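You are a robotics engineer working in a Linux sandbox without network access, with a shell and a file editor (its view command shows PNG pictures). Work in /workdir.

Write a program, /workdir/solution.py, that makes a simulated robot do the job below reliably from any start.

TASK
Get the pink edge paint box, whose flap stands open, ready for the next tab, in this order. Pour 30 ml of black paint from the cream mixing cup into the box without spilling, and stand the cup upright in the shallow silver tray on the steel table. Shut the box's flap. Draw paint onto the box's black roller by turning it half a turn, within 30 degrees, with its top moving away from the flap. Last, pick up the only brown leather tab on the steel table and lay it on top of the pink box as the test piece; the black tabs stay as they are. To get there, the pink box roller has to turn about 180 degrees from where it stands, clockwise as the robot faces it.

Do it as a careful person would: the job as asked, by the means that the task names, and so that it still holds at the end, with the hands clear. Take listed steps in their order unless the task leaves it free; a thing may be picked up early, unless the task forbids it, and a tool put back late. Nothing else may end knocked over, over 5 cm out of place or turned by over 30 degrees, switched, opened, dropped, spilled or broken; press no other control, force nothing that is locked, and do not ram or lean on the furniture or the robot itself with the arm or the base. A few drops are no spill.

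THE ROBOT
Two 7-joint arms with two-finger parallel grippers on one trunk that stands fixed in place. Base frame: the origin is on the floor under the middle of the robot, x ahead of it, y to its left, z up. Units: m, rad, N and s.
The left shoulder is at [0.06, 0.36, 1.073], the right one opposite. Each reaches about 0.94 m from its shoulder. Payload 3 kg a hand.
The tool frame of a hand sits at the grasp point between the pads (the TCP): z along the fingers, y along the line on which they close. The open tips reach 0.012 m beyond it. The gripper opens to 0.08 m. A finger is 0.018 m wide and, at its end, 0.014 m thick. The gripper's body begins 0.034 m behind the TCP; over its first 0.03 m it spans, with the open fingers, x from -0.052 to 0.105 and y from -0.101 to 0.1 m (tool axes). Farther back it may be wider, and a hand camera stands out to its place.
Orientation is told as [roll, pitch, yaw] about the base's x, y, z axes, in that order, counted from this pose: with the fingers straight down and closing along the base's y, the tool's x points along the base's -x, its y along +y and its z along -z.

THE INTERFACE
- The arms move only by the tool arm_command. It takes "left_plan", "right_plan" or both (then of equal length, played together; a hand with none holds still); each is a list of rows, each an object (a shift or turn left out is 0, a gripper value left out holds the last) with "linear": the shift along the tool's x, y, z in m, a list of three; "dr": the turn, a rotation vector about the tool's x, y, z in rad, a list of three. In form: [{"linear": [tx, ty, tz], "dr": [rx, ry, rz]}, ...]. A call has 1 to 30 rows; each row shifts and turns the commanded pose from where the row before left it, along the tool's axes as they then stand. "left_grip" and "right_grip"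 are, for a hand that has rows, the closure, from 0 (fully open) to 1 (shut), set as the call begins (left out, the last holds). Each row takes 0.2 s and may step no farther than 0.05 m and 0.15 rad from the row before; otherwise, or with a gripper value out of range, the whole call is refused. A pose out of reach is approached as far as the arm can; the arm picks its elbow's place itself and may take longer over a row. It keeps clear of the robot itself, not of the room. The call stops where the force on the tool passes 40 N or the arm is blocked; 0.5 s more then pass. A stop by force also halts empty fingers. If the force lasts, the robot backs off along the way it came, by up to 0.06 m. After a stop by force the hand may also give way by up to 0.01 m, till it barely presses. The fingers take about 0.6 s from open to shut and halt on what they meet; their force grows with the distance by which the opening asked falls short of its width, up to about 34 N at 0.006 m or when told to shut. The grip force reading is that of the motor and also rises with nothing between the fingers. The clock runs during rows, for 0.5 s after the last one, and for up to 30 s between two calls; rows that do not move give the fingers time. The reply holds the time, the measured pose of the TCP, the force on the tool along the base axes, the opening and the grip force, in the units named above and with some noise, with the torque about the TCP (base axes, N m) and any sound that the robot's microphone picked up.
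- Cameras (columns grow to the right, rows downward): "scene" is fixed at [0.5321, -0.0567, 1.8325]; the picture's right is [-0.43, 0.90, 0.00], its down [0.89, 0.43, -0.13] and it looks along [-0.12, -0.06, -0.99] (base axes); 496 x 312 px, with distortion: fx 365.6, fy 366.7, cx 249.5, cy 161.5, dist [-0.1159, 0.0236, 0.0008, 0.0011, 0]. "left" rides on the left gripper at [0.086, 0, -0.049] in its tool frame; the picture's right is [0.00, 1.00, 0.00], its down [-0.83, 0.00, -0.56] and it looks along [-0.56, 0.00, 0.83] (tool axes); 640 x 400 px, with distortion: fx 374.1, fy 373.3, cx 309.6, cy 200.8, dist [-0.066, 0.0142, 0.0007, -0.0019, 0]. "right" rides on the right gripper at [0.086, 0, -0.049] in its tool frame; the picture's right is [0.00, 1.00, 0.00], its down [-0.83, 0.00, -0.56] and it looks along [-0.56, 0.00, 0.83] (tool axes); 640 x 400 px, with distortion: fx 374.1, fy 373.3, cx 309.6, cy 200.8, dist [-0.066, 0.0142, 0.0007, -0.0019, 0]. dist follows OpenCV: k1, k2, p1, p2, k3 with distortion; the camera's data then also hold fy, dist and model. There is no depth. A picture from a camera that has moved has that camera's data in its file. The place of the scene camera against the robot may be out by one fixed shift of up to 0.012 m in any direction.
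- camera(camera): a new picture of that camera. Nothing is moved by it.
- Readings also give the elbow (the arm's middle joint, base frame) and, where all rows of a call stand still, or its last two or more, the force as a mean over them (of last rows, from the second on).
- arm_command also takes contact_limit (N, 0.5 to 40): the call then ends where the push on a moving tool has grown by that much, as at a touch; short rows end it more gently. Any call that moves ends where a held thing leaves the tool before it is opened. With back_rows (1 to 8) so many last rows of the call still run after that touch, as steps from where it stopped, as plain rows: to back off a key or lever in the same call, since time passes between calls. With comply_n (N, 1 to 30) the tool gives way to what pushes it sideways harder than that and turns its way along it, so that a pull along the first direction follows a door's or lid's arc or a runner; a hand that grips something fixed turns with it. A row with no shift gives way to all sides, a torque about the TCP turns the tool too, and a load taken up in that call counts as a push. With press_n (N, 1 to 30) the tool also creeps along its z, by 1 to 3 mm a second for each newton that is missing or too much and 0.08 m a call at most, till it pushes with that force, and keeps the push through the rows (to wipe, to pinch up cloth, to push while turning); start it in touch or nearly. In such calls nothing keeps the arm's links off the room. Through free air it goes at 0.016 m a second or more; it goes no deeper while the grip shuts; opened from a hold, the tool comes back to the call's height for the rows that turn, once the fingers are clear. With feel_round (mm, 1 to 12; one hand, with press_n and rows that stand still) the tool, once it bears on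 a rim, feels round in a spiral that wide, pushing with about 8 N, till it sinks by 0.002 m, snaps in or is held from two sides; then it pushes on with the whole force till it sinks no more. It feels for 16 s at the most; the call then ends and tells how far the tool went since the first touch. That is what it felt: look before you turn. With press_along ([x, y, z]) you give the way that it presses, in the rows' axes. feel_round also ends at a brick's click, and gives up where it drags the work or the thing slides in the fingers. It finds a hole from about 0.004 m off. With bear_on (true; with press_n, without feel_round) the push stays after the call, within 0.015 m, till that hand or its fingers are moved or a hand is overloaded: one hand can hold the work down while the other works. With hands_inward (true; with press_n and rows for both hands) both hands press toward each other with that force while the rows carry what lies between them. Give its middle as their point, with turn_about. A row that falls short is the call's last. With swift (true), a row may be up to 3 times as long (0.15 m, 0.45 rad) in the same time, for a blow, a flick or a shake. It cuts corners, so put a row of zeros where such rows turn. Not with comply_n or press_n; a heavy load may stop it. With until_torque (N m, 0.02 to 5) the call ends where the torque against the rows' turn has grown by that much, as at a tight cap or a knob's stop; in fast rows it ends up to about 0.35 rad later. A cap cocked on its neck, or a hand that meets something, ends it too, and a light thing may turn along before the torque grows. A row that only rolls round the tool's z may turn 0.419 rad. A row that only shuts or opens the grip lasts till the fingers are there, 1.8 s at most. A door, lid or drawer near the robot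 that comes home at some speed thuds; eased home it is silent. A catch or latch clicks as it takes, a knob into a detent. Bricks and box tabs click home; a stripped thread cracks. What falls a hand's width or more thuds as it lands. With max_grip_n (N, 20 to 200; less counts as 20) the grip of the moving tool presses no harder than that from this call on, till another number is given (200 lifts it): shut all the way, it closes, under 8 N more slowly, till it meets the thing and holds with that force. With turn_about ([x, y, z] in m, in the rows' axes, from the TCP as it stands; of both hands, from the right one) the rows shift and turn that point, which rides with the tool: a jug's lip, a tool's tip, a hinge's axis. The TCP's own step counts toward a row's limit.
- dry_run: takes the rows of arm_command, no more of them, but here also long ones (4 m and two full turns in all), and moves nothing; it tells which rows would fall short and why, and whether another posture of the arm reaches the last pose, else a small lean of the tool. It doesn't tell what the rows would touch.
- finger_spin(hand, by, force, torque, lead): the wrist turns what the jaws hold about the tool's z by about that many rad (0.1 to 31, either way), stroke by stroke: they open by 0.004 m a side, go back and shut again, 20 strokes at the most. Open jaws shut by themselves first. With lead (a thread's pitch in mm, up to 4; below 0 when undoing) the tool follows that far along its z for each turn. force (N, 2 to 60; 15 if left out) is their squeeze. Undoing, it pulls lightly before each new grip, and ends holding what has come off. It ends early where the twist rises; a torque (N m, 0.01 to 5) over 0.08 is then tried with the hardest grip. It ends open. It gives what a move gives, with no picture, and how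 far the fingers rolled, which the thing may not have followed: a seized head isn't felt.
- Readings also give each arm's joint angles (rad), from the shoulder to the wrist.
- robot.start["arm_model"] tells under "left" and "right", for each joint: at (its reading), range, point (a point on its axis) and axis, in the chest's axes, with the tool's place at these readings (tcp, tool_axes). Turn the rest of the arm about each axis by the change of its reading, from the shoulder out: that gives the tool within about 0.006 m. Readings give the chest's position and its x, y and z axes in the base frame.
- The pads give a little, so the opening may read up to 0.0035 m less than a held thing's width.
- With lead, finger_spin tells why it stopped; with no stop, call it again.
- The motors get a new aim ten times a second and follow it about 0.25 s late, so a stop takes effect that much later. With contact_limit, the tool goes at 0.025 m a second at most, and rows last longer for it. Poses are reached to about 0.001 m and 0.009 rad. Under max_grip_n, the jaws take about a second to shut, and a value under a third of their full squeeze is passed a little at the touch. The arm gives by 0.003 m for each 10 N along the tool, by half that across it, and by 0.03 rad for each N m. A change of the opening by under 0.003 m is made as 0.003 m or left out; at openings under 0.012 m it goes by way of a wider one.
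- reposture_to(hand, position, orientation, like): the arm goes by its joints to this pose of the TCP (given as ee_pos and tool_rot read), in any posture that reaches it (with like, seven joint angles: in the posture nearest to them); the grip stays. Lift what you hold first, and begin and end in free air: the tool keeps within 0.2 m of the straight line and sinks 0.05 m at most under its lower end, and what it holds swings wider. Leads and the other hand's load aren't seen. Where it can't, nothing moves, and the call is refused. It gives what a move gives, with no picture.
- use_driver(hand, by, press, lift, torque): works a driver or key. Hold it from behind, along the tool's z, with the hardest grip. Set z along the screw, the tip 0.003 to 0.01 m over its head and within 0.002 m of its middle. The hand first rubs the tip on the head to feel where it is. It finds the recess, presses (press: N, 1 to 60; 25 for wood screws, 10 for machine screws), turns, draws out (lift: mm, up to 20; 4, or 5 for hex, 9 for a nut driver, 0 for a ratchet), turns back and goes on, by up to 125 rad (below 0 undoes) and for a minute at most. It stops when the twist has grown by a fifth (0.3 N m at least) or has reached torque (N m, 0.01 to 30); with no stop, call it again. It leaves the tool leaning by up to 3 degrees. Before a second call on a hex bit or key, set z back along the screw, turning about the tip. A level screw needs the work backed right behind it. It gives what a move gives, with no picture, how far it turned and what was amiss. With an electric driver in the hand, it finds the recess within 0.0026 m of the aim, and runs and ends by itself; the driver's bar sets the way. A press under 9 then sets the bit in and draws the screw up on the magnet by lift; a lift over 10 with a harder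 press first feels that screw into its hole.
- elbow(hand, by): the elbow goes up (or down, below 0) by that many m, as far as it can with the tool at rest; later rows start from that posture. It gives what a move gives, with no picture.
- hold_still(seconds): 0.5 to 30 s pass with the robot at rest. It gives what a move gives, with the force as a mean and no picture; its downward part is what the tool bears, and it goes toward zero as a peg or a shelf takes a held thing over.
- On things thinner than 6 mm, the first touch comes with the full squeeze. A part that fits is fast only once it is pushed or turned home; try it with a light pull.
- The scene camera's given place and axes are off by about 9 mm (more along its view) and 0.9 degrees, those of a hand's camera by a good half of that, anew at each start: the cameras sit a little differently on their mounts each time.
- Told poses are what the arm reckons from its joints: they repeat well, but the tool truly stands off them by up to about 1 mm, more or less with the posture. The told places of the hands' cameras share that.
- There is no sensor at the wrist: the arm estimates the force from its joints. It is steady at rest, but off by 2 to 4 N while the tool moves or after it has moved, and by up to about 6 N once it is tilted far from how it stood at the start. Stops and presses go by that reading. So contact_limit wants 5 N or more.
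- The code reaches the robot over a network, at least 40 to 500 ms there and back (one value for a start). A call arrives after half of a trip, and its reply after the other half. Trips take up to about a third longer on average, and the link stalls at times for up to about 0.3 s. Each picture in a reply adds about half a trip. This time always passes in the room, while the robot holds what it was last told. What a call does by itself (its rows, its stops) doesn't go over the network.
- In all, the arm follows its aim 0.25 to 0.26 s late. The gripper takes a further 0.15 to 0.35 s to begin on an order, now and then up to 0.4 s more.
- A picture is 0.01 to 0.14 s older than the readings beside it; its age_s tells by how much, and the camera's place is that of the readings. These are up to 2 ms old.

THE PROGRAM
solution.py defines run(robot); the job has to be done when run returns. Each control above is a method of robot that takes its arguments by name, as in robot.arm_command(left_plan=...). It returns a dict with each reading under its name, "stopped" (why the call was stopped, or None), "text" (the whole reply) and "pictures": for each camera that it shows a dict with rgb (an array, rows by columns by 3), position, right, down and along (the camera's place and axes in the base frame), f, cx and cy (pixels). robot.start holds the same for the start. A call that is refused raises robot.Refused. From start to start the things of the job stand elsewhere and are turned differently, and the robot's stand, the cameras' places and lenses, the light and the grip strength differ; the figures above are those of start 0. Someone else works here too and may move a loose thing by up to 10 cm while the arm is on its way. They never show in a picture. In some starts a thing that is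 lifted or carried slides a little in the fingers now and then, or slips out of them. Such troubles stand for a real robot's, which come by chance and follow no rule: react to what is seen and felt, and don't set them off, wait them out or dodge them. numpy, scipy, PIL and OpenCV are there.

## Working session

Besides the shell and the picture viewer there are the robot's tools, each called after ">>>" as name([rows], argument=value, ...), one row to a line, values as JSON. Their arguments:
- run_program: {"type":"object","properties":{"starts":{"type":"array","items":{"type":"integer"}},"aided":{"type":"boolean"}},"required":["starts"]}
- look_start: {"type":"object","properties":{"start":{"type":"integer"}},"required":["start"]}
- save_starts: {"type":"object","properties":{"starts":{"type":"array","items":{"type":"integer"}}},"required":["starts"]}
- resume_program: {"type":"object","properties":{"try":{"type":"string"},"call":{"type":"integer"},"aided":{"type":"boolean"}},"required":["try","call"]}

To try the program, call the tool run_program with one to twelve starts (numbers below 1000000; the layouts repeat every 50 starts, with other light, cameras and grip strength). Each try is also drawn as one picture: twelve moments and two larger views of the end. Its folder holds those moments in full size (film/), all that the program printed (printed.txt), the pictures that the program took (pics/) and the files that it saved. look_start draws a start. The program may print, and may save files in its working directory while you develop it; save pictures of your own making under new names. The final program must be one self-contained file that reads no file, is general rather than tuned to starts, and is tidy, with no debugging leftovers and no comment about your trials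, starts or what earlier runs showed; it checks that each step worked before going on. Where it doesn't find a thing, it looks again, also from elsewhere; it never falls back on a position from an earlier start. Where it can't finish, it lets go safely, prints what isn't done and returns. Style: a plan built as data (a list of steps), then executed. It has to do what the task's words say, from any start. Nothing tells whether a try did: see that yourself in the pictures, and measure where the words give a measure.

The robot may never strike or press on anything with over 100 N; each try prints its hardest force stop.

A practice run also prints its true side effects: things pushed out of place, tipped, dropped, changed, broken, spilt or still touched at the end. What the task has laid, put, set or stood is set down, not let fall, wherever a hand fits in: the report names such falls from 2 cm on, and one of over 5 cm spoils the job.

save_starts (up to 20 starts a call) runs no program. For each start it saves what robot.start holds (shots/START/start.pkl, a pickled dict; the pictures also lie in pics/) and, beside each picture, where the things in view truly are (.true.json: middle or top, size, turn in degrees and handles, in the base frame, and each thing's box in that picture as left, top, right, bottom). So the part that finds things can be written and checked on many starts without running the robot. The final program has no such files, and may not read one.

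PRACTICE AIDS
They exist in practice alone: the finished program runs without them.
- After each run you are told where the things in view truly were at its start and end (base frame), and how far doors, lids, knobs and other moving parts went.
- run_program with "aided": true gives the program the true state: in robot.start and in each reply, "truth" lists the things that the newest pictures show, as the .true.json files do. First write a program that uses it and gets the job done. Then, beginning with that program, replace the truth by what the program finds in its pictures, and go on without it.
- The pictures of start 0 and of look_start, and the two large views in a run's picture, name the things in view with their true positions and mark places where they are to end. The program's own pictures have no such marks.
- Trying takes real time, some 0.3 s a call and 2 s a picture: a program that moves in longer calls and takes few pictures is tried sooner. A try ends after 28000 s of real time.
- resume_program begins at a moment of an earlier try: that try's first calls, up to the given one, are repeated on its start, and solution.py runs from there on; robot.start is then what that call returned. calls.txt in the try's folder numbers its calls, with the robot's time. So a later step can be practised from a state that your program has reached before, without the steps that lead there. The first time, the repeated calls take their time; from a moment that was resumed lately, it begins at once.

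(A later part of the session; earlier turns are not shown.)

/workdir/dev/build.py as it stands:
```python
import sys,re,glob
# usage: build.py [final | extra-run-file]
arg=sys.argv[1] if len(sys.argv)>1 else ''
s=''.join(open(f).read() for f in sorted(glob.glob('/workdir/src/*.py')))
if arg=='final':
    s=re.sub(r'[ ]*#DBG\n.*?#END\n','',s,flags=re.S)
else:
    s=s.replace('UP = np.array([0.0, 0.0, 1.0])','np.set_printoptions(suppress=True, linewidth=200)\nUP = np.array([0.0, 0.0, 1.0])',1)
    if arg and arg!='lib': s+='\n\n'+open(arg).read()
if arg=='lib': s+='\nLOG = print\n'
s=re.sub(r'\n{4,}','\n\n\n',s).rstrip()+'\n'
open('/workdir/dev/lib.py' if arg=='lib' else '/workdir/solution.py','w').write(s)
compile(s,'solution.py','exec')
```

>>> run_program(starts=[444,445,446,447,448,449,600,601,602,603,606,609])

```text
start 444: the program ran to its end; ended at 207 s after 118 calls; force stops 1, the hardest at 40 N; side effects: none; picture: runs/067_start444/film.png
truly, at the start (base frame, m): mixing cup middle [0.425, -0.247, 0.795], turned 19.0 degrees; edge paint box middle [0.26, -0.194, 0.788], turned -95.0 degrees; drying tray middle [0.791, -0.176, 0.758], turned -9.0 degrees; pink paint box flap middle [0.26, -0.195, 0.838], turned to 115.0 degrees (shut 0.0, open 115.0); pink box roller middle [0.258, -0.224, 0.794], turned to 0.0 degrees (shut 0.0, open 360.0); leather tab middle [0.32, 0.251, 0.751], turned -80.0 degrees; lid middle [0.82, -0.055, 0.893], turned 180.0 degrees; leather tab middle [0.581, -0.006, 0.761], turned -16.0 degrees; leather tab middle [0.561, -0.031, 0.762], turned -12.0 degrees; leather tab middle [0.619, -0.026, 0.758], turned -37.0 degrees; leather tab middle [0.576, -0.023, 0.759], turned -15.0 degrees; leather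 tab middle [0.599, -0.047, 0.759], turned -37.0 degrees; leather tab middle [0.585, 0.002, 0.757], turned -8.0 degrees; leather tab middle [0.552, -0.004, 0.76], turned -21.0 degrees; leather tab middle [0.574, -0.022, 0.757], turned -52.0 degrees; leather tab middle [0.562, -0.063, 0.763], turned 19.0 degrees
truly, at the end (base frame, m): mixing cup middle [0.762, -0.183, 0.797], turned 28.0 degrees; edge paint box middle [0.261, -0.194, 0.788], turned -95.0 degrees; drying tray middle [0.791, -0.176, 0.758], turned -9.0 degrees; pink paint box flap middle [0.264, -0.152, 0.807], turned to -0.0 degrees (shut 0.0, open 115.0); pink box roller middle [0.258, -0.224, 0.794], turned to 185.7 degrees (shut 0.0, open 360.0); leather tab middle [0.264, -0.17, 0.809], turned 175.0 degrees; wiping rag middle [0.336, 0.143, 0.76], its own corners [[0.257, 0.187, 0.759], [0.262, 0.091, 0.762], [0.41, 0.07, 0.757], [0.402, 0.163, 0.76]], 39% lying open; leather tab middle [0.539, 0.077, 0.758], turned -51.0 degrees
truly, parts that move: pink paint box flap turns from 0 (shut) to 115 (open) degrees: 115 at the start, -0 to 115 on the way, -0 at the end; pink box roller turns from 0 (shut) to 360 (open) degrees: 0 at the start, 0 to 186.1 on the way, 185.7 at the end
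Poured 30.8 ml.
Turned the roller by 172 degrees.
Done.

start 445: the program ran to its end; ended at 344 s after 241 calls; force stops 0; side effects: none; picture: runs/067_start445/film.png
truly, at the start (base frame, m): mixing cup middle [0.59, -0.18, 0.795], turned -90.0 degrees; edge paint box middle [0.41, -0.144, 0.788], turned -95.0 degrees; drying tray middle [0.75, -0.195, 0.758], turned 0.0 degrees; pink paint box flap middle [0.41, -0.145, 0.838], turned to 115.0 degrees (shut 0.0, open 115.0); pink box roller middle [0.408, -0.174, 0.794], turned to 0.0 degrees (shut 0.0, open 360.0); leather tab middle [0.609, 0.183, 0.751], turned 157.0 degrees; leather tab middle [0.689, 0.127, 0.758], turned -51.0 degrees; leather tab middle [0.672, 0.113, 0.756], turned -4.0 degrees; leather tab middle [0.622, 0.09, 0.758], turned -68.0 degrees; leather tab middle [0.677, 0.121, 0.755], turned 25.0 degrees; leather tab middle [0.644, 0.098, 0.754], turned 14.0 degrees; leather tab middle [0.692, 0.101, 0.759], turned 30.0 degrees; leather tab middle [0.688, 0.125, 0.754], turned -52.0 degrees; leather tab middle [0.611, 0.09, 0.756], turned 33.0 degrees; leather tab middle [0.595, 0.08, 0.758], turned -39.0 degrees; leather tab middle [0.648, 0.076, 0.756], turned 18.0 degrees
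truly, at the end (base frame, m): mixing cup middle [0.726, -0.209, 0.797], turned -80.0 degrees; edge paint box middle [0.411, -0.144, 0.788], turned -95.0 degrees; drying tray middle [0.75, -0.195, 0.758], turned 0.0 degrees; pink paint box flap middle [0.414, -0.102, 0.807], turned to -0.0 degrees (shut 0.0, open 115.0); pink box roller middle [0.408, -0.174, 0.794], turned to 183.2 degrees (shut 0.0, open 360.0); leather tab middle [0.412, -0.118, 0.809], turned 175.0 degrees; wiping rag middle [0.486, 0.193, 0.76], its own corners [[0.407, 0.237, 0.759], [0.412, 0.141, 0.762], [0.559, 0.12, 0.757], [0.552, 0.213, 0.76]], 39% lying open; leather tab middle [0.549, 0.125, 0.751], turned -45.0 degrees; leather tab middle [0.489, 0.078, 0.751], turned -40.0 degrees; leather tab middle [0.569, 0.092, 0.758], turned 1.0 degrees
truly, parts that move: pink paint box flap turns from 0 (shut) to 115 (open) degrees: 115 at the start, -0 to 115 on the way, -0 at the end; pink box roller turns from 0 (shut) to 360 (open) degrees: 0 at the start, 0 to 183.6 on the way, 183.2 at the end
Poured 29.5 ml.
Turned the roller by 171 degrees.
Done.

start 446: the program ran to its end; ended at 213 s after 123 calls; force stops 0; side effects: none; picture: runs/067_start446/film.png
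truly, at the start (base frame, m): mixing cup middle [0.59, -0.13, 0.795], turned -90.0 degrees; edge paint box middle [0.41, -0.094, 0.788], turned -95.0 degrees; drying tray middle [0.75, -0.145, 0.758], turned 0.0 degrees; pink paint box flap middle [0.41, -0.095, 0.838], turned to 115.0 degrees (shut 0.0, open 115.0); pink box roller middle [0.408, -0.124, 0.794], turned to 0.0 degrees (shut 0.0, open 360.0); leather tab middle [0.491, 0.369, 0.751], turned 53.0 degrees; leather tab middle [0.689, 0.177, 0.758], turned -51.0 degrees; leather tab middle [0.692, 0.151, 0.759], turned 30.0 degrees; leather tab middle [0.672, 0.163, 0.756], turned -4.0 degrees; leather tab middle [0.677, 0.171, 0.755], turned 25.0 degrees; leather tab middle [0.688, 0.175, 0.754], turned -52.0 degrees; leather tab middle [0.706, 0.152, 0.756], turned -8.0 degrees; leather tab middle [0.68, 0.151, 0.754], turned 22.0 degrees; leather tab middle [0.689, 0.119, 0.759], turned -7.0 degrees; leather tab middle [0.695, 0.133, 0.757], turned -15.0 degrees; leather tab middle [0.622, 0.14, 0.758], turned -68.0 degrees
truly, at the end (base frame, m): mixing cup middle [0.723, -0.159, 0.797], turned -80.0 degrees; edge paint box middle [0.411, -0.094, 0.788], turned -95.0 degrees; drying tray middle [0.75, -0.145, 0.758], turned 0.0 degrees; pink paint box flap middle [0.414, -0.052, 0.807], turned to -0.0 degrees (shut 0.0, open 115.0); leather tab middle [0.413, -0.068, 0.809], turned -5.0 degrees; wiping rag middle [0.486, 0.243, 0.76], its own corners [[0.407, 0.287, 0.759], [0.412, 0.191, 0.762], [0.56, 0.17, 0.757], [0.552, 0.263, 0.76]], 39% lying open; leather tab middle [0.549, 0.176, 0.751], turned -45.0 degrees; leather tab middle [0.489, 0.128, 0.751], turned -40.0 degrees; leather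 tab middle [0.569, 0.142, 0.758], turned 1.0 degrees; leather tab middle [0.532, 0.13, 0.754], turned 33.0 degrees; leather tab middle [0.52, 0.125, 0.752], turned 75.0 degrees; leather tab middle [0.497, 0.114, 0.753], turned -79.0 degrees; leather tab middle [0.566, 0.132, 0.756], turned -33.0 degrees; leather tab middle [0.396, 0.114, 0.751], turned -66.0 degrees; leather tab middle [0.559, 0.123, 0.757], turned 5.0 degrees; leather tab middle [0.42, 0.103, 0.751], turned -68.0 degrees
truly, parts that move: pink paint box flap turns from 0 (shut) to 115 (open) degrees: 115 at the start, -0 to 115 on the way, -0 at the end; pink box roller turns from 0 (shut) to 360 (open) degrees: 0 at the start, 0 to 198 on the way, 194.3 at the end
Poured 29.4 ml.
Turned the roller by 181 degrees.
Done.

start 447: the program ran to its end; ended at 239 s after 125 calls; force stops 0; side effects: none; picture: runs/067_start447/film.png
truly, at the start (base frame, m): mixing cup middle [0.622, -0.196, 0.795], turned -54.0 degrees; edge paint box middle [0.46, -0.144, 0.788], turned -95.0 degrees; drying tray middle [0.8, -0.195, 0.758], turned 0.0 degrees; pink paint box flap middle [0.46, -0.145, 0.838], turned to 115.0 degrees (shut 0.0, open 115.0); pink box roller middle [0.458, -0.174, 0.794], turned to 0.0 degrees (shut 0.0, open 360.0); leather tab middle [0.546, 0.345, 0.751], turned 39.0 degrees; leather tab middle [0.619, 0.092, 0.758], turned 1.0 degrees; leather tab middle [0.672, 0.09, 0.758], turned -68.0 degrees; leather tab middle [0.645, 0.08, 0.758], turned -39.0 degrees; leather tab middle [0.661, 0.09, 0.756], turned 33.0 degrees; leather tab middle [0.616, 0.082, 0.756], turned -33.0 degrees; leather tab middle [0.626, 0.096, 0.753], turned 3.0 degrees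; leather tab middle [0.599, 0.126, 0.751], turned -45.0 degrees; leather tab middle [0.694, 0.098, 0.754], turned 14.0 degrees; leather tab middle [0.662, 0.094, 0.752], turned 7.0 degrees; leather tab middle [0.722, 0.112, 0.756], turned -4.0 degrees
truly, at the end (base frame, m): mixing cup middle [0.78, -0.208, 0.797], turned -44.0 degrees; edge paint box middle [0.461, -0.144, 0.788], turned -95.0 degrees; drying tray middle [0.8, -0.195, 0.758], turned 0.0 degrees; pink paint box flap middle [0.464, -0.103, 0.807], turned to -0.0 degrees (shut 0.0, open 115.0); pink box roller middle [0.458, -0.174, 0.794], turned to 184.1 degrees (shut 0.0, open 360.0); leather tab middle [0.463, -0.119, 0.809], turned -5.0 degrees; wiping rag middle [0.536, 0.193, 0.76], its own corners [[0.457, 0.237, 0.759], [0.462, 0.141, 0.762], [0.61, 0.12, 0.757], [0.602, 0.213, 0.76]], 39% lying open; leather tab middle [0.599, 0.126, 0.751], turned -45.0 degrees
truly, parts that move: pink paint box flap turns from 0 (shut) to 115 (open) degrees: 115 at the start, -0 to 115 on the way, -0 at the end; pink box roller turns from 0 (shut) to 360 (open) degrees: 0 at the start, 0 to 185.2 on the way, 184.1 at the end
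Poured 29.7 ml.
Turned the roller by 175 degrees.
Done.

start 448: the program ran to its end; ended at 203 s after 125 calls; force stops 0; side effects: none; picture: runs/067_start448/film.png
truly, at the start (base frame, m): mixing cup middle [0.606, -0.254, 0.795], turned -172.0 degrees; edge paint box middle [0.41, -0.194, 0.788], turned -95.0 degrees; drying tray middle [0.912, -0.221, 0.758], turned -90.0 degrees; pink paint box flap middle [0.41, -0.195, 0.838], turned to 115.0 degrees (shut 0.0, open 115.0); pink box roller middle [0.408, -0.224, 0.794], turned to 0.0 degrees (shut 0.0, open 360.0); leather tab middle [0.446, 0.251, 0.751], turned 36.0 degrees; leather tab middle [0.528, -0.017, 0.761], turned 74.0 degrees; leather tab middle [0.512, -0.042, 0.761], turned -64.0 degrees; leather tab middle [0.497, 0.014, 0.753], turned -79.0 degrees; leather tab middle [0.535, -0.04, 0.763], turned 6.0 degrees; leather tab middle [0.538, -0.025, 0.759], turned -56.0 degrees; leather tab middle [0.489, 0.028, 0.751], turned -40.0 degrees; leather tab middle [0.491, -0.044, 0.758], turned 54.0 degrees; leather tab middle [0.52, 0.025, 0.752], turned 75.0 degrees; leather tab middle [0.529, -0.034, 0.758], turned 43.0 degrees; leather tab middle [0.532, 0.03, 0.754], turned 33.0 degrees
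truly, at the end (base frame, m): mixing cup middle [0.895, -0.232, 0.797], turned -161.0 degrees; edge paint box middle [0.411, -0.194, 0.788], turned -95.0 degrees; drying tray middle [0.912, -0.221, 0.758], turned -90.0 degrees; pink paint box flap middle [0.414, -0.153, 0.807], turned to -0.0 degrees (shut 0.0, open 115.0); pink box roller middle [0.408, -0.224, 0.794], turned to 183.2 degrees (shut 0.0, open 360.0); leather tab middle [0.414, -0.167, 0.809], turned -5.0 degrees; wiping rag middle [0.486, 0.143, 0.76], its own corners [[0.407, 0.187, 0.759], [0.412, 0.091, 0.762], [0.56, 0.07, 0.757], [0.552, 0.163, 0.76]], 39% lying open
truly, parts that move: pink paint box flap turns from 0 (shut) to 115 (open) degrees: 115 at the start, -0 to 115 on the way, -0 at the end; pink box roller turns from 0 (shut) to 360 (open) degrees: 0 at the start, 0 to 184.2 on the way, 183.2 at the end
Poured 30.6 ml.
Turned the roller by 173 degrees.
Done.

start 449: the program ran to its end; ended at 181 s after 109 calls; force stops 0; side effects: none; picture: runs/067_start449/film.png
truly, at the start (base frame, m): mixing cup middle [0.549, -0.26, 0.795], turned -81.0 degrees; edge paint box middle [0.36, -0.194, 0.788], turned -95.0 degrees; drying tray middle [0.7, -0.245, 0.758], turned 0.0 degrees; pink paint box flap middle [0.36, -0.195, 0.838], turned to 115.0 degrees (shut 0.0, open 115.0); pink box roller middle [0.358, -0.224, 0.794], turned to 0.0 degrees (shut 0.0, open 360.0); leather tab middle [0.363, 0.334, 0.751], turned 13.0 degrees; leather tab middle [0.439, 0.027, 0.751], turned -40.0 degrees; leather tab middle [0.447, 0.014, 0.753], turned -79.0 degrees; leather tab middle [0.478, -0.017, 0.761], turned 74.0 degrees; leather tab middle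 [0.37, 0.003, 0.751], turned -68.0 degrees; leather tab middle [0.47, 0.025, 0.752], turned 75.0 degrees; wiping rag middle [0.436, 0.143, 0.76], its own corners [[0.357, 0.187, 0.759], [0.362, 0.091, 0.762], [0.51, 0.07, 0.757], [0.502, 0.163, 0.76]], 39% lying open; leather tab middle [0.482, 0.03, 0.754], turned 33.0 degrees; leather tab middle [0.462, -0.042, 0.761], turned -64.0 degrees; leather tab middle [0.347, 0.014, 0.751], turned -66.0 degrees; leather tab middle [0.441, -0.045, 0.758], turned 54.0 degrees
truly, at the end (base frame, m): mixing cup middle [0.681, -0.257, 0.797], turned -74.0 degrees; edge paint box middle [0.361, -0.194, 0.788], turned -95.0 degrees; drying tray middle [0.7, -0.245, 0.758], turned 0.0 degrees; pink paint box flap middle [0.364, -0.153, 0.807], turned to -0.0 degrees (shut 0.0, open 115.0); pink box roller middle [0.358, -0.224, 0.794], turned to 182.9 degrees (shut 0.0, open 360.0); leather tab middle [0.359, -0.176, 0.809], turned -4.0 degrees; wiping rag middle [0.436, 0.143, 0.76], its own corners [[0.357, 0.187, 0.759], [0.362, 0.091, 0.762], [0.51, 0.07, 0.757], [0.502, 0.163, 0.76]], 39% lying open
truly, parts that move: pink paint box flap turns from 0 (shut) to 115 (open) degrees: 115 at the start, -0 to 115 on the way, -0 at the end; pink box roller turns from 0 (shut) to 360 (open) degrees: 0 at the start, -0.1 to 183.5 on the way, 182.9 at the end
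Poured 30.5 ml.
Turned the roller by 175 degrees.
Done.

start 600: the program ran to its end; ended at 182 s after 118 calls; force stops 0; side effects: none; picture: runs/067_start600/film.png
truly, at the start (base frame, m): mixing cup middle [0.584, -0.207, 0.795], turned 48.0 degrees; edge paint box middle [0.41, -0.144, 0.788], turned -95.0 degrees; drying tray middle [0.75, -0.195, 0.758], turned 0.0 degrees; pink paint box flap middle [0.41, -0.145, 0.838], turned to 115.0 degrees (shut 0.0, open 115.0); pink box roller middle [0.408, -0.174, 0.794], turned to 0.0 degrees (shut 0.0, open 360.0); leather tab middle [0.392, 0.368, 0.751], turned 106.0 degrees; round bamboo stand middle [0.424, -0.149, 0.759], turned -90.0 degrees; leather tab middle [0.534, -0.114, 0.753], turned -30.0 degrees; leather tab middle [0.523, -0.096, 0.759], turned -12.0 degrees; leather tab middle [0.51, -0.094, 0.761], turned 11.0 degrees; leather tab middle [0.52, -0.103, 0.753], turned 18.0 degrees; leather tab middle [0.543, -0.097, 0.754], turned -25.0 degrees; leather tab middle [0.595, 0.08, 0.758], turned -39.0 degrees; leather tab middle [0.641, -0.107, 0.764], turned 36.0 degrees; leather tab middle [0.622, 0.09, 0.758], turned -68.0 degrees; leather tab middle [0.589, -0.105, 0.751], turned -28.0 degrees
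truly, at the end (base frame, m): mixing cup middle [0.728, -0.21, 0.797], turned 57.0 degrees; edge paint box middle [0.411, -0.144, 0.788], turned -95.0 degrees; drying tray middle [0.75, -0.195, 0.758], turned 0.0 degrees; pink paint box flap middle [0.414, -0.103, 0.807], turned to -0.0 degrees (shut 0.0, open 115.0); pink box roller middle [0.408, -0.174, 0.794], turned to 180.9 degrees (shut 0.0, open 360.0); leather tab middle [0.412, -0.119, 0.809], turned -5.0 degrees; wiping rag middle [0.486, 0.193, 0.76], its own corners [[0.407, 0.237, 0.759], [0.412, 0.141, 0.762], [0.56, 0.12, 0.757], [0.552, 0.213, 0.76]], 39% lying open; leather tab middle [0.549, 0.126, 0.751], turned -45.0 degrees
truly, parts that move: pink paint box flap turns from 0 (shut) to 115 (open) degrees: 115 at the start, -0 to 115 on the way, -0 at the end; pink box roller turns from 0 (shut) to 360 (open) degrees: 0 at the start, 0 to 183.6 on the way, 180.9 at the end
Poured 29.4 ml.
Turned the roller by 176 degrees.
Done.

start 601: the program ran to its end; ended at 321 s after 166 calls; force stops 1, the hardest at 40 N; side effects: none; picture: runs/067_start601/film.png
truly, at the start (base frame, m): mixing cup middle [0.521, -0.254, 0.795], turned 64.0 degrees; edge paint box middle [0.36, -0.194, 0.788], turned -95.0 degrees; drying tray middle [0.921, -0.191, 0.758], turned -2.0 degrees; pink paint box flap middle [0.36, -0.195, 0.838], turned to 115.0 degrees (shut 0.0, open 115.0); pink box roller middle [0.358, -0.224, 0.794], turned to 0.0 degrees (shut 0.0, open 360.0); leather tab middle [0.485, -0.04, 0.763], turned 6.0 degrees; leather tab middle [0.522, -0.02, 0.758], turned 38.0 degrees; leather tab middle [0.478, -0.017, 0.761], turned 74.0 degrees; leather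 tab middle [0.508, 0.001, 0.758], turned -36.0 degrees; leather tab middle [0.488, -0.025, 0.759], turned -56.0 degrees; leather tab middle [0.514, 0.005, 0.757], turned 11.0 degrees; leather tab middle [0.515, -0.023, 0.756], turned -9.0 degrees; leather tab middle [0.509, 0.023, 0.757], turned 5.0 degrees; leather tab middle [0.545, 0.03, 0.758], turned -39.0 degrees; leather tab middle [0.524, -0.045, 0.757], turned -32.0 degrees; leather tab middle [0.52, 0.008, 0.755], turned -1.0 degrees
truly, at the end (base frame, m): mixing cup middle [0.892, -0.204, 0.797], turned 75.0 degrees; edge paint box middle [0.361, -0.194, 0.788], turned -95.0 degrees; drying tray middle [0.921, -0.191, 0.758], turned -3.0 degrees; pink paint box flap middle [0.364, -0.152, 0.807], turned to -0.0 degrees (shut 0.0, open 115.0); pink box roller middle [0.358, -0.224, 0.794], turned to 173.3 degrees (shut 0.0, open 360.0); leather tab middle [0.364, -0.168, 0.809], turned -4.0 degrees; wiping rag middle [0.436, 0.143, 0.76], its own corners [[0.357, 0.188, 0.759], [0.362, 0.091, 0.762], [0.51, 0.07, 0.757], [0.502, 0.163, 0.76]], 39% lying open
truly, parts that move: pink paint box flap turns from 0 (shut) to 115 (open) degrees: 115 at the start, -0 to 115 on the way, -0 at the end; pink box roller turns from 0 (shut) to 360 (open) degrees: 0 at the start, -0.5 to 176.2 on the way, 173.3 at the end
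Poured 30.4 ml.
Turned the roller by 175 degrees.
Done.

start 602: the program ran to its end; ended at 289 s after 211 calls; force stops 0; side effects: none; picture: runs/067_start602/film.png
truly, at the start (base frame, m): mixing cup middle [0.556, -0.136, 0.795], turned 88.0 degrees; edge paint box middle [0.41, -0.094, 0.788], turned -95.0 degrees; drying tray middle [0.75, -0.145, 0.758], turned 0.0 degrees; pink paint box flap middle [0.41, -0.095, 0.838], turned to 115.0 degrees (shut 0.0, open 115.0); pink box roller middle [0.408, -0.124, 0.794], turned to 0.0 degrees (shut 0.0, open 360.0); leather tab middle [0.491, 0.347, 0.751], turned -144.0 degrees; leather tab middle [0.689, 0.176, 0.758], turned -51.0 degrees; leather tab middle [0.622, 0.14, 0.758], turned -68.0 degrees; leather tab middle [0.672, 0.162, 0.756], turned -4.0 degrees; leather tab middle [0.677, 0.171, 0.755], turned 25.0 degrees; leather tab middle [0.644, 0.148, 0.754], turned 14.0 degrees; leather tab middle [0.692, 0.151, 0.759], turned 30.0 degrees; leather tab middle [0.612, 0.14, 0.756], turned 33.0 degrees; leather tab middle [0.688, 0.175, 0.754], turned -52.0 degrees; leather tab middle [0.595, 0.13, 0.758], turned -39.0 degrees; leather tab middle [0.648, 0.126, 0.756], turned 18.0 degrees
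truly, at the end (base frame, m): mixing cup middle [0.723, -0.158, 0.797], turned 101.0 degrees; edge paint box middle [0.411, -0.094, 0.788], turned -95.0 degrees; drying tray middle [0.75, -0.145, 0.758], turned 0.0 degrees; pink paint box flap middle [0.414, -0.052, 0.807], turned to -0.0 degrees (shut 0.0, open 115.0); pink box roller middle [0.408, -0.124, 0.794], turned to 182.0 degrees (shut 0.0, open 360.0); leather tab middle [0.413, -0.068, 0.809], turned 175.0 degrees; wiping rag middle [0.486, 0.243, 0.76], its own corners [[0.407, 0.287, 0.759], [0.412, 0.191, 0.762], [0.56, 0.17, 0.757], [0.552, 0.263, 0.76]], 39% lying open; leather tab middle [0.549, 0.176, 0.751], turned -45.0 degrees; leather tab middle [0.489, 0.127, 0.751], turned -40.0 degrees; leather tab middle [0.569, 0.142, 0.758], turned 1.0 degrees; leather tab middle [0.532, 0.13, 0.754], turned 33.0 degrees; leather tab middle [0.52, 0.125, 0.752], turned 75.0 degrees; leather tab middle [0.497, 0.114, 0.753], turned -79.0 degrees; leather tab middle [0.566, 0.132, 0.756], turned -33.0 degrees; leather tab middle [0.397, 0.114, 0.751], turned -66.0 degrees; leather tab middle [0.559, 0.123, 0.757], turned 5.0 degrees
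truly, parts that move: pink paint box flap turns from 0 (shut) to 115 (open) degrees: 115 at the start, -0 to 115 on the way, -0 at the end; pink box roller turns from 0 (shut) to 360 (open) degrees: 0 at the start, 0 to 182.7 on the way, 182 at the end
Poured 30.3 ml.
Turned the roller by 171 degrees.
Done.

start 603: the program ran to its end; ended at 404 s after 262 calls; force stops 0; side effects: none; picture: runs/067_start603/film.png
truly, at the start (base frame, m): mixing cup middle [0.719, -0.224, 0.795], turned -3.0 degrees; edge paint box middle [0.36, -0.194, 0.788], turned -95.0 degrees; drying tray middle [0.892, -0.215, 0.758], turned 80.0 degrees; pink paint box flap middle [0.36, -0.195, 0.838], turned to 115.0 degrees (shut 0.0, open 115.0); pink box roller middle [0.358, -0.224, 0.794], turned to 0.0 degrees (shut 0.0, open 360.0); leather tab middle [0.378, 0.256, 0.751], turned -174.0 degrees; leather tab middle [0.639, 0.077, 0.758], turned -51.0 degrees; leather tab middle [0.572, 0.04, 0.758], turned -68.0 degrees; leather tab middle [0.622, 0.063, 0.756], turned -4.0 degrees; leather tab middle [0.627, 0.071, 0.755], turned 25.0 degrees; leather tab middle [0.594, 0.048, 0.754], turned 14.0 degrees; leather tab middle [0.561, 0.04, 0.756], turned 33.0 degrees; leather tab middle [0.638, 0.075, 0.754], turned -52.0 degrees; leather tab middle [0.642, 0.051, 0.759], turned 30.0 degrees; leather tab middle [0.545, 0.03, 0.758], turned -39.0 degrees; leather tab middle [0.519, 0.042, 0.758], turned 1.0 degrees
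truly, at the end (base frame, m): mixing cup middle [0.88, -0.238, 0.797], turned 5.0 degrees; edge paint box middle [0.361, -0.194, 0.788], turned -95.0 degrees; drying tray middle [0.892, -0.215, 0.758], turned 80.0 degrees; pink paint box flap middle [0.364, -0.152, 0.807], turned to -0.0 degrees (shut 0.0, open 115.0); pink box roller middle [0.358, -0.224, 0.794], turned to 175.9 degrees (shut 0.0, open 360.0); leather tab middle [0.365, -0.168, 0.809], turned 175.0 degrees; wiping rag middle [0.436, 0.143, 0.76], its own corners [[0.357, 0.187, 0.759], [0.362, 0.091, 0.762], [0.51, 0.07, 0.757], [0.502, 0.163, 0.76]], 39% lying open
truly, parts that move: pink paint box flap turns from 0 (shut) to 115 (open) degrees: 115 at the start, -0 to 115 on the way, -0 at the end; pink box roller turns from 0 (shut) to 360 (open) degrees: 0 at the start, -1 to 176.3 on the way, 175.9 at the end
Poured 29.5 ml.
Turned the roller by 173 degrees.
Done.

start 606: the program ran to its end; ended at 422 s after 298 calls; force stops 0; side effects: none; picture: runs/067_start606/film.png
truly, at the start (base frame, m): mixing cup middle [0.44, -0.13, 0.795], turned -90.0 degrees; edge paint box middle [0.26, -0.094, 0.788], turned -95.0 degrees; drying tray middle [0.81, -0.133, 0.758], turned 2.0 degrees; pink paint box flap middle [0.26, -0.095, 0.838], turned to 115.0 degrees (shut 0.0, open 115.0); pink box roller middle [0.258, -0.124, 0.794], turned to 0.0 degrees (shut 0.0, open 360.0); leather tab middle [0.278, 0.14, 0.751], turned 106.0 degrees; lid middle [0.82, 0.045, 0.893], turned 180.0 degrees; leather tab middle [0.581, 0.094, 0.761], turned -16.0 degrees; leather tab middle [0.581, 0.141, 0.757], turned -89.0 degrees; leather tab middle [0.542, 0.151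, 0.759], turned 30.0 degrees; leather tab middle [0.584, 0.171, 0.757], turned -33.0 degrees; leather tab middle [0.539, 0.119, 0.759], turned -7.0 degrees; leather tab middle [0.552, 0.096, 0.76], turned -21.0 degrees; leather tab middle [0.556, 0.152, 0.756], turned -8.0 degrees; leather tab middle [0.545, 0.133, 0.757], turned -15.0 degrees; leather tab middle [0.556, 0.117, 0.757], turned -5.0 degrees
truly, at the end (base frame, m): mixing cup middle [0.788, -0.148, 0.797], turned -79.0 degrees; edge paint box middle [0.261, -0.094, 0.788], turned -95.0 degrees; drying tray middle [0.81, -0.133, 0.758], turned 2.0 degrees; pink paint box flap middle [0.264, -0.053, 0.807], turned to -0.0 degrees (shut 0.0, open 115.0); leather tab middle [0.264, -0.069, 0.809], turned 176.0 degrees; wiping rag middle [0.336, 0.243, 0.76], its own corners [[0.257, 0.287, 0.759], [0.262, 0.191, 0.762], [0.41, 0.17, 0.757], [0.402, 0.263, 0.76]], 39% lying open; leather tab middle [0.539, 0.177, 0.758], turned -51.0 degrees; leather tab middle [0.399, 0.176, 0.751], turned -45.0 degrees; leather tab middle [0.522, 0.163, 0.756], turned -4.0 degrees; leather tab middle [0.419, 0.142, 0.758], turned 1.0 degrees; leather tab middle [0.472, 0.14, 0.758], turned -68.0 degrees; leather tab middle [0.494, 0.148, 0.754], turned 14.0 degrees; leather tab middle [0.461, 0.14, 0.756], turned 33.0 degrees; leather tab middle [0.566, 0.174, 0.756], turned -36.0 degrees; leather tab middle [0.445, 0.13, 0.758], turned -39.0 degrees; leather tab middle [0.542, 0.151, 0.759], turned 30.0 degrees
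truly, parts that move: pink paint box flap turns from 0 (shut) to 115 (open) degrees: 115 at the start, -0 to 115 on the way, -0 at the end; pink box roller turns from 0 (shut) to 360 (open) degrees: 0 at the start, 0 to 192.8 on the way, 192.5 at the end
Poured 29.4 ml.
Turned the roller by 175 degrees.
Done.

start 609: the program ran to its end; ended at 291 s after 176 calls; force stops 1, the hardest at 40 N; side effects: none; picture: runs/067_start609/film.png
truly, at the start (base frame, m): mixing cup middle [0.65, -0.194, 0.795], turned -23.0 degrees; edge paint box middle [0.46, -0.144, 0.788], turned -95.0 degrees; drying tray middle [0.8, -0.195, 0.758], turned 0.0 degrees; pink paint box flap middle [0.46, -0.145, 0.838], turned to 115.0 degrees (shut 0.0, open 115.0); pink box roller middle [0.458, -0.174, 0.794], turned to 0.0 degrees (shut 0.0, open 360.0); leather tab middle [0.498, 0.35, 0.751], turned 128.0 degrees; leather tab middle [0.619, 0.092, 0.758], turned 1.0 degrees; leather tab middle [0.616, 0.082, 0.756], turned -33.0 degrees; leather tab middle [0.609, 0.073, 0.757], turned 5.0 degrees; wiping rag middle [0.536, 0.193, 0.76], its own corners [[0.457, 0.237, 0.759], [0.462, 0.141, 0.762], [0.61, 0.12, 0.757], [0.602, 0.213, 0.76]], 39% lying open; leather tab middle [0.645, 0.08, 0.758], turned -39.0 degrees; leather tab middle [0.582, 0.08, 0.754], turned 33.0 degrees; leather tab middle [0.599, 0.126, 0.751], turned -45.0 degrees; leather tab middle [0.608, 0.051, 0.758], turned -36.0 degrees; leather tab middle [0.616, 0.076, 0.754], turned 3.0 degrees; leather tab middle [0.626, 0.097, 0.753], turned 3.0 degrees
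truly, at the end (base frame, m): mixing cup middle [0.777, -0.211, 0.797], turned -13.0 degrees; edge paint box middle [0.461, -0.144, 0.788], turned -95.0 degrees; drying tray middle [0.8, -0.195, 0.758], turned 0.0 degrees; pink paint box flap middle [0.464, -0.102, 0.807], turned to -0.0 degrees (shut 0.0, open 115.0); pink box roller middle [0.458, -0.174, 0.794], turned to 181.6 degrees (shut 0.0, open 360.0); leather tab middle [0.464, -0.117, 0.809], turned -5.0 degrees; wiping rag middle [0.536, 0.193, 0.76], its own corners [[0.457, 0.237, 0.759], [0.462, 0.141, 0.762], [0.61, 0.12, 0.757], [0.602, 0.213, 0.76]], 39% lying open; leather tab middle [0.599, 0.126, 0.751], turned -45.0 degrees
truly, parts that move: pink paint box flap turns from 0 (shut) to 115 (open) degrees: 115 at the start, -0 to 115 on the way, -0 at the end; pink box roller turns from 0 (shut) to 360 (open) degrees: 0 at the start, 0 to 183.6 on the way, 181.6 at the end
Poured 29.8 ml.
Turned the roller by 177 degrees.
Done.
```

View /workdir/runs/067_start449/film.png

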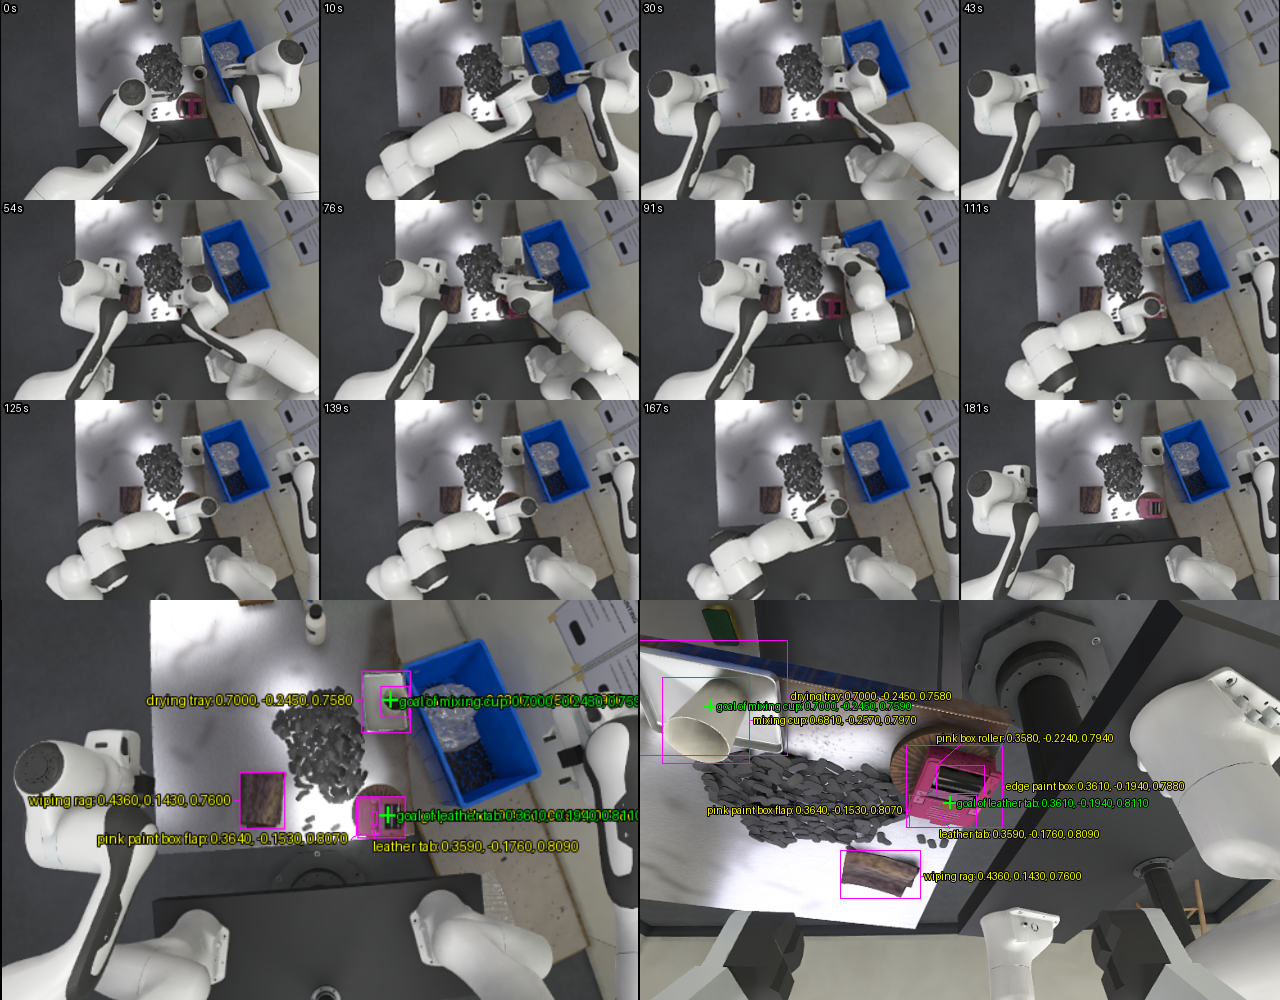

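```bash
cd /workdir && python -c "
from PIL import Image, ImageDraw
import glob
ds=sorted(glob.glob('runs/067_start*'))
W=Image.new('RGB',(400*4,250*3))
for i,d in enumerate(ds):
    f=sorted(glob.glob(d+'/pics/*_left.png'))[-1]
    im=Image.open(f).resize((400,250)); ImageDraw.Draw(im).text((5,5),d[-3:],fill='yellow'); W.paste(im,(400*(i%4),250*(i//4)))
W.save('/tmp/ends067.png')"
```

```text
(no output)
```

View /tmp/ends067.png

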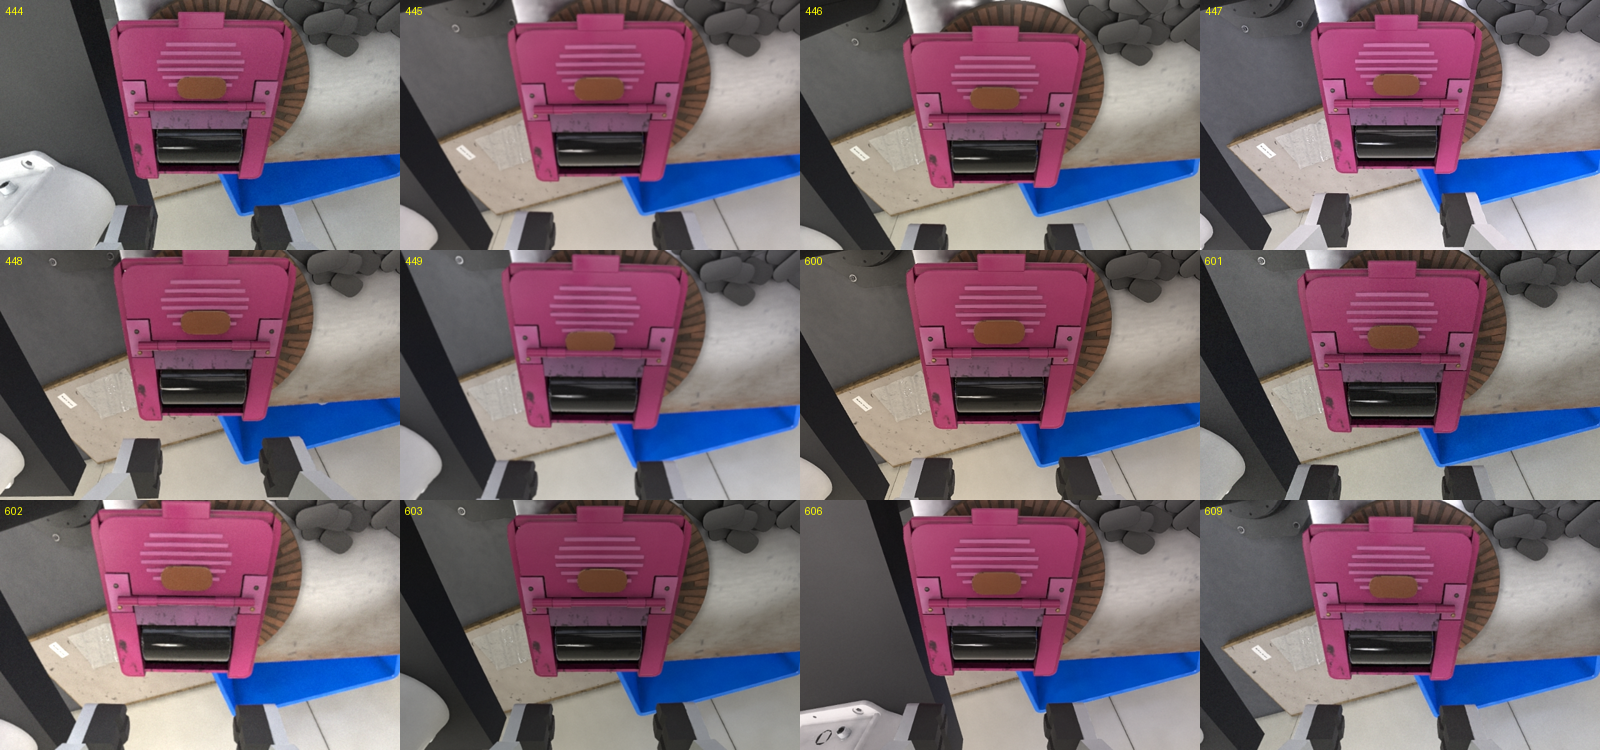

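```bash
cd /workdir && sed -i -E 's/\btrials\b/guesses/g; s/\btrial\b/guess/g' src/30_box.py && python dev/build.py final && diff solution.py dev/final_b.py | grep -c '^<' && awk 'length>120{print FNR}' solution.py; sed -n 194,456p solution.py
```

```text
8
# ---------------------------------------------------------------- the paint box

def block(us, vs, zs):
    return np.array(list(itertools.product(us, vs, zs)), float)


BOX_BODY = [block((-0.051, 0.051), (-0.0597, 0.0595), (-0.037, -0.008)),
            block((-0.055, 0.055), (-0.04, 0.065), (-0.0064, -0.003)),
            block((-0.055, -0.035), (-0.064, 0.0), (-0.0064, -0.003)),
            block((0.035, 0.055), (-0.064, 0.0), (-0.0064, -0.003))]
BOX_FLAP = block((-0.05, 0.05), (0.0, 0.051), (-0.0021, -0.0006))
BOX_WINDOWS = [block((-0.035, 0.035), (-0.055, -0.01), [0.0]), block((-0.044, 0.044), (0.014, 0.054), [0.0])]


@dataclass
class Box:
    top: np.ndarray
    yaw: float
    flap: float = FLAP_OPEN

    def place(self, points):
        return self.top + np.asarray(points) @ turn(UP * math.radians(self.yaw)).T

    def at(self, u, v, z=0.0):
        return self.place([u, v, z])

    def blocks(self):
        return self.place(BOX_BODY + [BOX_FLAP @ turn([math.radians(self.flap), 0, 0]).T + HINGE])


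def pinkness(rgb):
    return (rgb[..., 0] + rgb[..., 2]) / 2 - rgb[..., 1]


def pink_patch(view):
    """Mask of the largest pink patch of a picture."""
    rgb = gaussian_filter(view.rgb, (0.7, 0.7, 0))
    red, green, blue = np.moveaxis(rgb, -1, 0)
    pink = (pinkness(rgb) > np.maximum(22, 0.22 * red)) & (red > 1.1 * blue) & (blue > green)
    _, labels = cv2.connectedComponents(cv2.dilate(pink.astype(np.uint8), np.ones((5, 5))))
    return pink & (labels == np.bincount(labels[pink], minlength=1).argmax())


def hull_middle(pixels):
    moments = cv2.moments(cv2.convexHull(np.asarray(pixels, np.float32).reshape(-1, 2)))
    return np.array([moments["m10"], moments["m01"]]) / max(moments["m00"], 1e-9)


def pink_place(view):
    """Rough place of the box's top in any picture, or None."""
    pixels = np.argwhere(pink_patch(view))[:, ::-1]
    area = len(pixels) * ((view.position[2] - BOX_TOP) / view.focal[0]) ** 2
    return view.on_level(hull_middle(pixels), BOX_TOP)[0] if area > 0.001 else None


def box_overlap(view, box, pink):
    """How well the box's drawing covers the pink patch, from 0 to 1."""
    drawn = np.zeros(pink.shape, np.uint8)
    *body, flap = box.blocks()
    for corners, value in [(b, 1) for b in body] + [(box.place(w), 0) for w in BOX_WINDOWS] + [(flap, 1)]:
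        cv2.fillConvexPoly(drawn, cv2.convexHull(view.project(corners).round().astype(np.int32)), value)
    return (pink & (drawn > 0)).sum() / max((pink | (drawn > 0)).sum(), 1)


def centred(view, box, middle):
    """The box shifted so that its outline has that middle in the picture."""
    for _ in range(2):
        drawn, seen = view.on_level([hull_middle(view.project(box.blocks())), middle], box.top[2])
        box = replace(box, top=box.top + seen - drawn)
    return box


def spot_box(view, flap):
    """The box in a near picture, to a few mm and degrees, or None."""
    place, pink = pink_place(view), pink_patch(view)
    if place is None:
        return None
    middle = hull_middle(np.argwhere(pink)[:, ::-1])
    guesses = [centred(view, Box(place, yaw, flap), middle) for yaw in np.arange(-180.0, 180.0, 4.0)]
    box = max(guesses, key=lambda guess: box_overlap(view, guess, pink))
    return box if box_overlap(view, box, pink) > 0.5 else None


def box_edges(view, box, reach):
    """Points of the box's outline as weights of its corners, their normals and where the picture has them."""
    blocks = box.blocks()
    corners = view.project(blocks).astype(np.float32)
    hulls = [cv2.convexHull(c, returnPoints=False)[:, 0] for c in corners]
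    weights, normals = [], []
    for k, hull in enumerate(hulls):
        for a, b in zip(hull, np.roll(hull, -1)):
            length, side = np.linalg.norm(blocks[k, a] - blocks[k, b]), corners[k, b] - corners[k, a]
            normal = np.array([side[1], -side[0]]) / np.linalg.norm(side)
            for share in np.arange(0.01, length - 0.01, 0.003) / length if length > 0.035 else []:
                pixel = view.project(blocks[k, a] + share * (blocks[k, b] - blocks[k, a])) + normal
                if all(cv2.pointPolygonTest(c[h], tuple(pixel), False) < 0 for c, h in zip(corners, hulls)):
                    weight = np.zeros(blocks.shape[:2])
                    weight[k, a], weight[k, b] = 1 - share, share
                    weights.append(weight.ravel())
                    normals.append(normal)
    weights, normals = np.array(weights), np.array(normals)
    pixels = view.project(weights @ blocks.reshape(-1, 3))
    found, drop = strongest(-slope(across(pinkness(view.rgb), pixels, normals, reach)), pixels, normals)
    good = (drop > 3) & view.shows(pixels, 4)
    return weights[good], normals[good], found[good], len(good)


def fit_box(views, box, mount, calibrate=False):
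    """Fit the box, and if asked the camera's mount, to pictures. Returns both and the share of edges that fit."""
    def unpack(x):
        guess = replace(box, top=np.array([x[0], x[1], box.top[2]]), yaw=x[2])
        for view in views:
            view.remount(x[3:] if calibrate else mount)
        return guess

    def prior(x):
        return x[3:] / MOUNT_DOUBT if calibrate else []

    def middle_errors(x):
        guess = unpack(x)
        errors = [hull_middle(view.project(guess.blocks())) - middle for view, middle in zip(views, middles)]
        return np.concatenate(errors + [prior(x), [x[2] - box.yaw]])

    def edge_errors(x):
        corners = unpack(x).blocks().reshape(-1, 3)
        return np.concatenate([((view.project(weights @ corners) - found) * normals).sum(1)
                               for view, (weights, normals, found, _) in zip(views, edges)])

    x = np.r_[box.top[:2], box.yaw, mount if calibrate else []]
    scale = np.r_[0.003, 0.003, 1.0, MOUNT_DOUBT][:len(x)]
    if calibrate:
        middles = [hull_middle(np.argwhere(pink_patch(view))[:, ::-1]) for view in views]
        x = least_squares(middle_errors, x, x_scale=scale, diff_step=1e-3, loss="soft_l1", f_scale=3).x
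    for reach in (12, 7, 4, 3):
        guess = unpack(x)
        edges = [box_edges(view, guess, reach) for view in views]
        if sum(len(edge[0]) for edge in edges) < 30:
            return box, mount, 0.0
        x = least_squares(lambda x: np.r_[softened(edge_errors(x), reach / 3), prior(x)], x,
                          x_scale=scale, max_nfev=10).x
    millimetre = np.mean([0.001 * view.focal[0] / np.linalg.norm(view.position - box.top) for view in views])
    fitting = (np.abs(edge_errors(x)) < max(1.5, millimetre)).sum() / sum(edge[3] for edge in edges)
    return unpack(x), x[3:] if calibrate else mount, fitting


# ---------------------------------------------------------------- the cup

RING = circle(1.0)[0]


@dataclass
class Cup:
    """The middle of the rim, the axis toward the rim, how far under the rim the paint stands, and the grip's squash."""
    rim: np.ndarray
    axis: np.ndarray
    depth: float
    squash: float = 0.0

    @property
    def foot(self):
        return self.rim - CUP_HEIGHT * self.axis

    def outlines(self, view):
        """The rim's outside, its inside and the paint's edge in a picture from the hand that may hold the cup."""
        spokes = RING @ turn(np.cross(UP, self.axis)).T
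        spokes -= self.squash * np.outer(spokes @ view.axes[:, 0], view.axes[:, 0])
        mouth, walls = (CUP_RADIUS - CUP_WALL) * spokes, -self.axis - CUP_TAPER * spokes
        paint = mouth - walls * (self.depth * self.axis[2] + mouth[:, 2:]) / walls[:, 2:]
        return view.project(self.rim + np.stack([CUP_RADIUS * spokes, mouth, paint]))


def millilitres(depth):
    """The paint in an upright cup that stands this far under the rim."""
    radii = CUP_RADIUS - CUP_WALL - CUP_TAPER * np.array([depth, CUP_HEIGHT - CUP_FLOOR])
    return 1e6 * math.pi * (radii[0] ** 3 - radii[1] ** 3) / (3 * CUP_TAPER)


def tilt_to_keep(volume):
    """The tilt at which just that many ml stay in the cup."""
    depths = np.linspace(0, CUP_HEIGHT - CUP_FLOOR, 300)
    radii = CUP_RADIUS - CUP_WALL - CUP_TAPER * depths

    def kept(tilt):
        chords = np.clip((radii[0] - depths / math.tan(math.radians(tilt))) / radii, -1, 1)
        return 1e6 * np.mean(radii ** 2 * (np.arccos(chords) - chords * np.sqrt(1 - chords ** 2))) * depths[-1]

    return brentq(lambda tilt: kept(tilt) - np.clip(volume, 0.1, kept(1.0)), 1.0, 100.0)


def outward(ring):
    normals = ring - ring.mean(0)
    return normals / np.linalg.norm(normals, axis=1, keepdims=True)


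def inside_by(ring, pixels):
    return np.array([cv2.pointPolygonTest(ring.astype(np.float32), tuple(pixel), True) for pixel in pixels])


def cup_edges(view, cup, reach):
    """For the rim and the paint: the normals, where the picture has the edge, which are clear and which in view."""
    grey, yellow = view.rgb.mean(-1), view.rgb[..., :2].mean(-1) - view.rgb[..., 2]
    rim, mouth, paint = cup.outlines(view)
    rim_normals, paint_normals = outward(rim), outward(paint)
    change = 0.4 * np.abs(slope(across(grey, rim, rim_normals, reach))) - slope(across(yellow, rim, rim_normals, reach))
    rim_found, rim_step = strongest(change, rim, rim_normals)
    # The paint mirrors the lamps, but ends in a dark ring: brightness with something darker beyond it is no edge.
    darkest_beyond = np.minimum.accumulate(across(grey, paint, paint_normals, reach)[:, ::-1], axis=1)[:, ::-1]
    paint_found, paint_step = strongest(slope(darkest_beyond), paint, paint_normals)
    rim_seen = view.shows(rim, reach) & (inside_by(paint, rim) < -reach - 3)
    paint_seen = view.shows(paint, reach) & (inside_by(mouth, paint) > reach / 2 + 1)
    return ((rim_normals, rim_found, rim_seen & (rim_step > 2), rim_seen),
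            (paint_normals, paint_found, paint_seen & (paint_step > 3), paint_seen))


def fit_cup(view, cup, doubt, reaches):
    """The cup fitted to a picture, or None. `doubt` tells how unsure its (place, height, tilt, squash) are."""
    def unpack(x):
        return Cup(cup.rim + x[:3], turn([x[3], x[4], 0]) @ cup.axis, cup.depth + x[5], cup.squash + x[6])

    def errors(x):
        rim, _, paint = unpack(x).outlines(view)
        # The paint's near and far edges are blurred by reflections, so only its width tells its depth.
        paint[:, 1] += x[7] * (paint[:, 1] - paint[:, 1].mean())
        return [((ring - found) * normals).sum(1)[clear]
                for ring, (normals, found, clear, _) in zip((rim, paint), edges)]

    place, height, tilt, squash = doubt
    x, doubts = np.zeros(8), np.array([place, place, height, tilt, tilt, 0.03, squash, 0.01])
    for reach in reaches:
        edges = cup_edges(view, unpack(x), reach)
        x = least_squares(lambda x: np.r_[softened(np.concatenate(errors(x)), reach / 4), x / doubts], x,
                          x_scale=0.003, max_nfev=15).x
    fitting = [(np.abs(e) < 1.5).sum() / max(edge[3].sum(), 30) for e, edge in zip(errors(x), edges)]
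    return unpack(x) if min(fitting) > 0.5 else None


def paint_depth(view, cup):
    """The depth at which the paint's edge stands out best."""
    def step(depth):
        paint = replace(cup, depth=depth).outlines(view)[2]
        normals = outward(paint)
        inside, outside = across(grey, paint - normals, normals, 1), across(grey, paint + 6 * normals, normals, 4)
        return np.median(np.log(outside.min(1) + 20) - np.log(inside.min(1) + 20))

    grey = view.rgb.mean(-1)
    return max(np.arange(0.008, CUP_HEIGHT, 0.001), key=step)


def rough_cups(view, middle, half, cell):
    rim = np.array([middle[0], middle[1], TABLE + CUP_HEIGHT])
    matches = match_outlines(view, rim, half, cell, [circle(CUP_RADIUS)], count=3)
    return [place for score, place, _ in matches if score > 0.55]


def standing_cup(view, middle, half):
    """A cup with paint in it that stands within `half` of `middle`, or None."""
    for rim in rough_cups(view, middle, half, 0.001):
        cup = Cup(rim, UP, 0.0)
        cup = fit_cup(view, replace(cup, depth=paint_depth(view, cup)), (0.01, 0.002, 0.005, 0.001), (6, 5, 4, 4))
        if cup and abs(cup.rim[2] - rim[2]) < 0.008:
            return cup
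    return None
```

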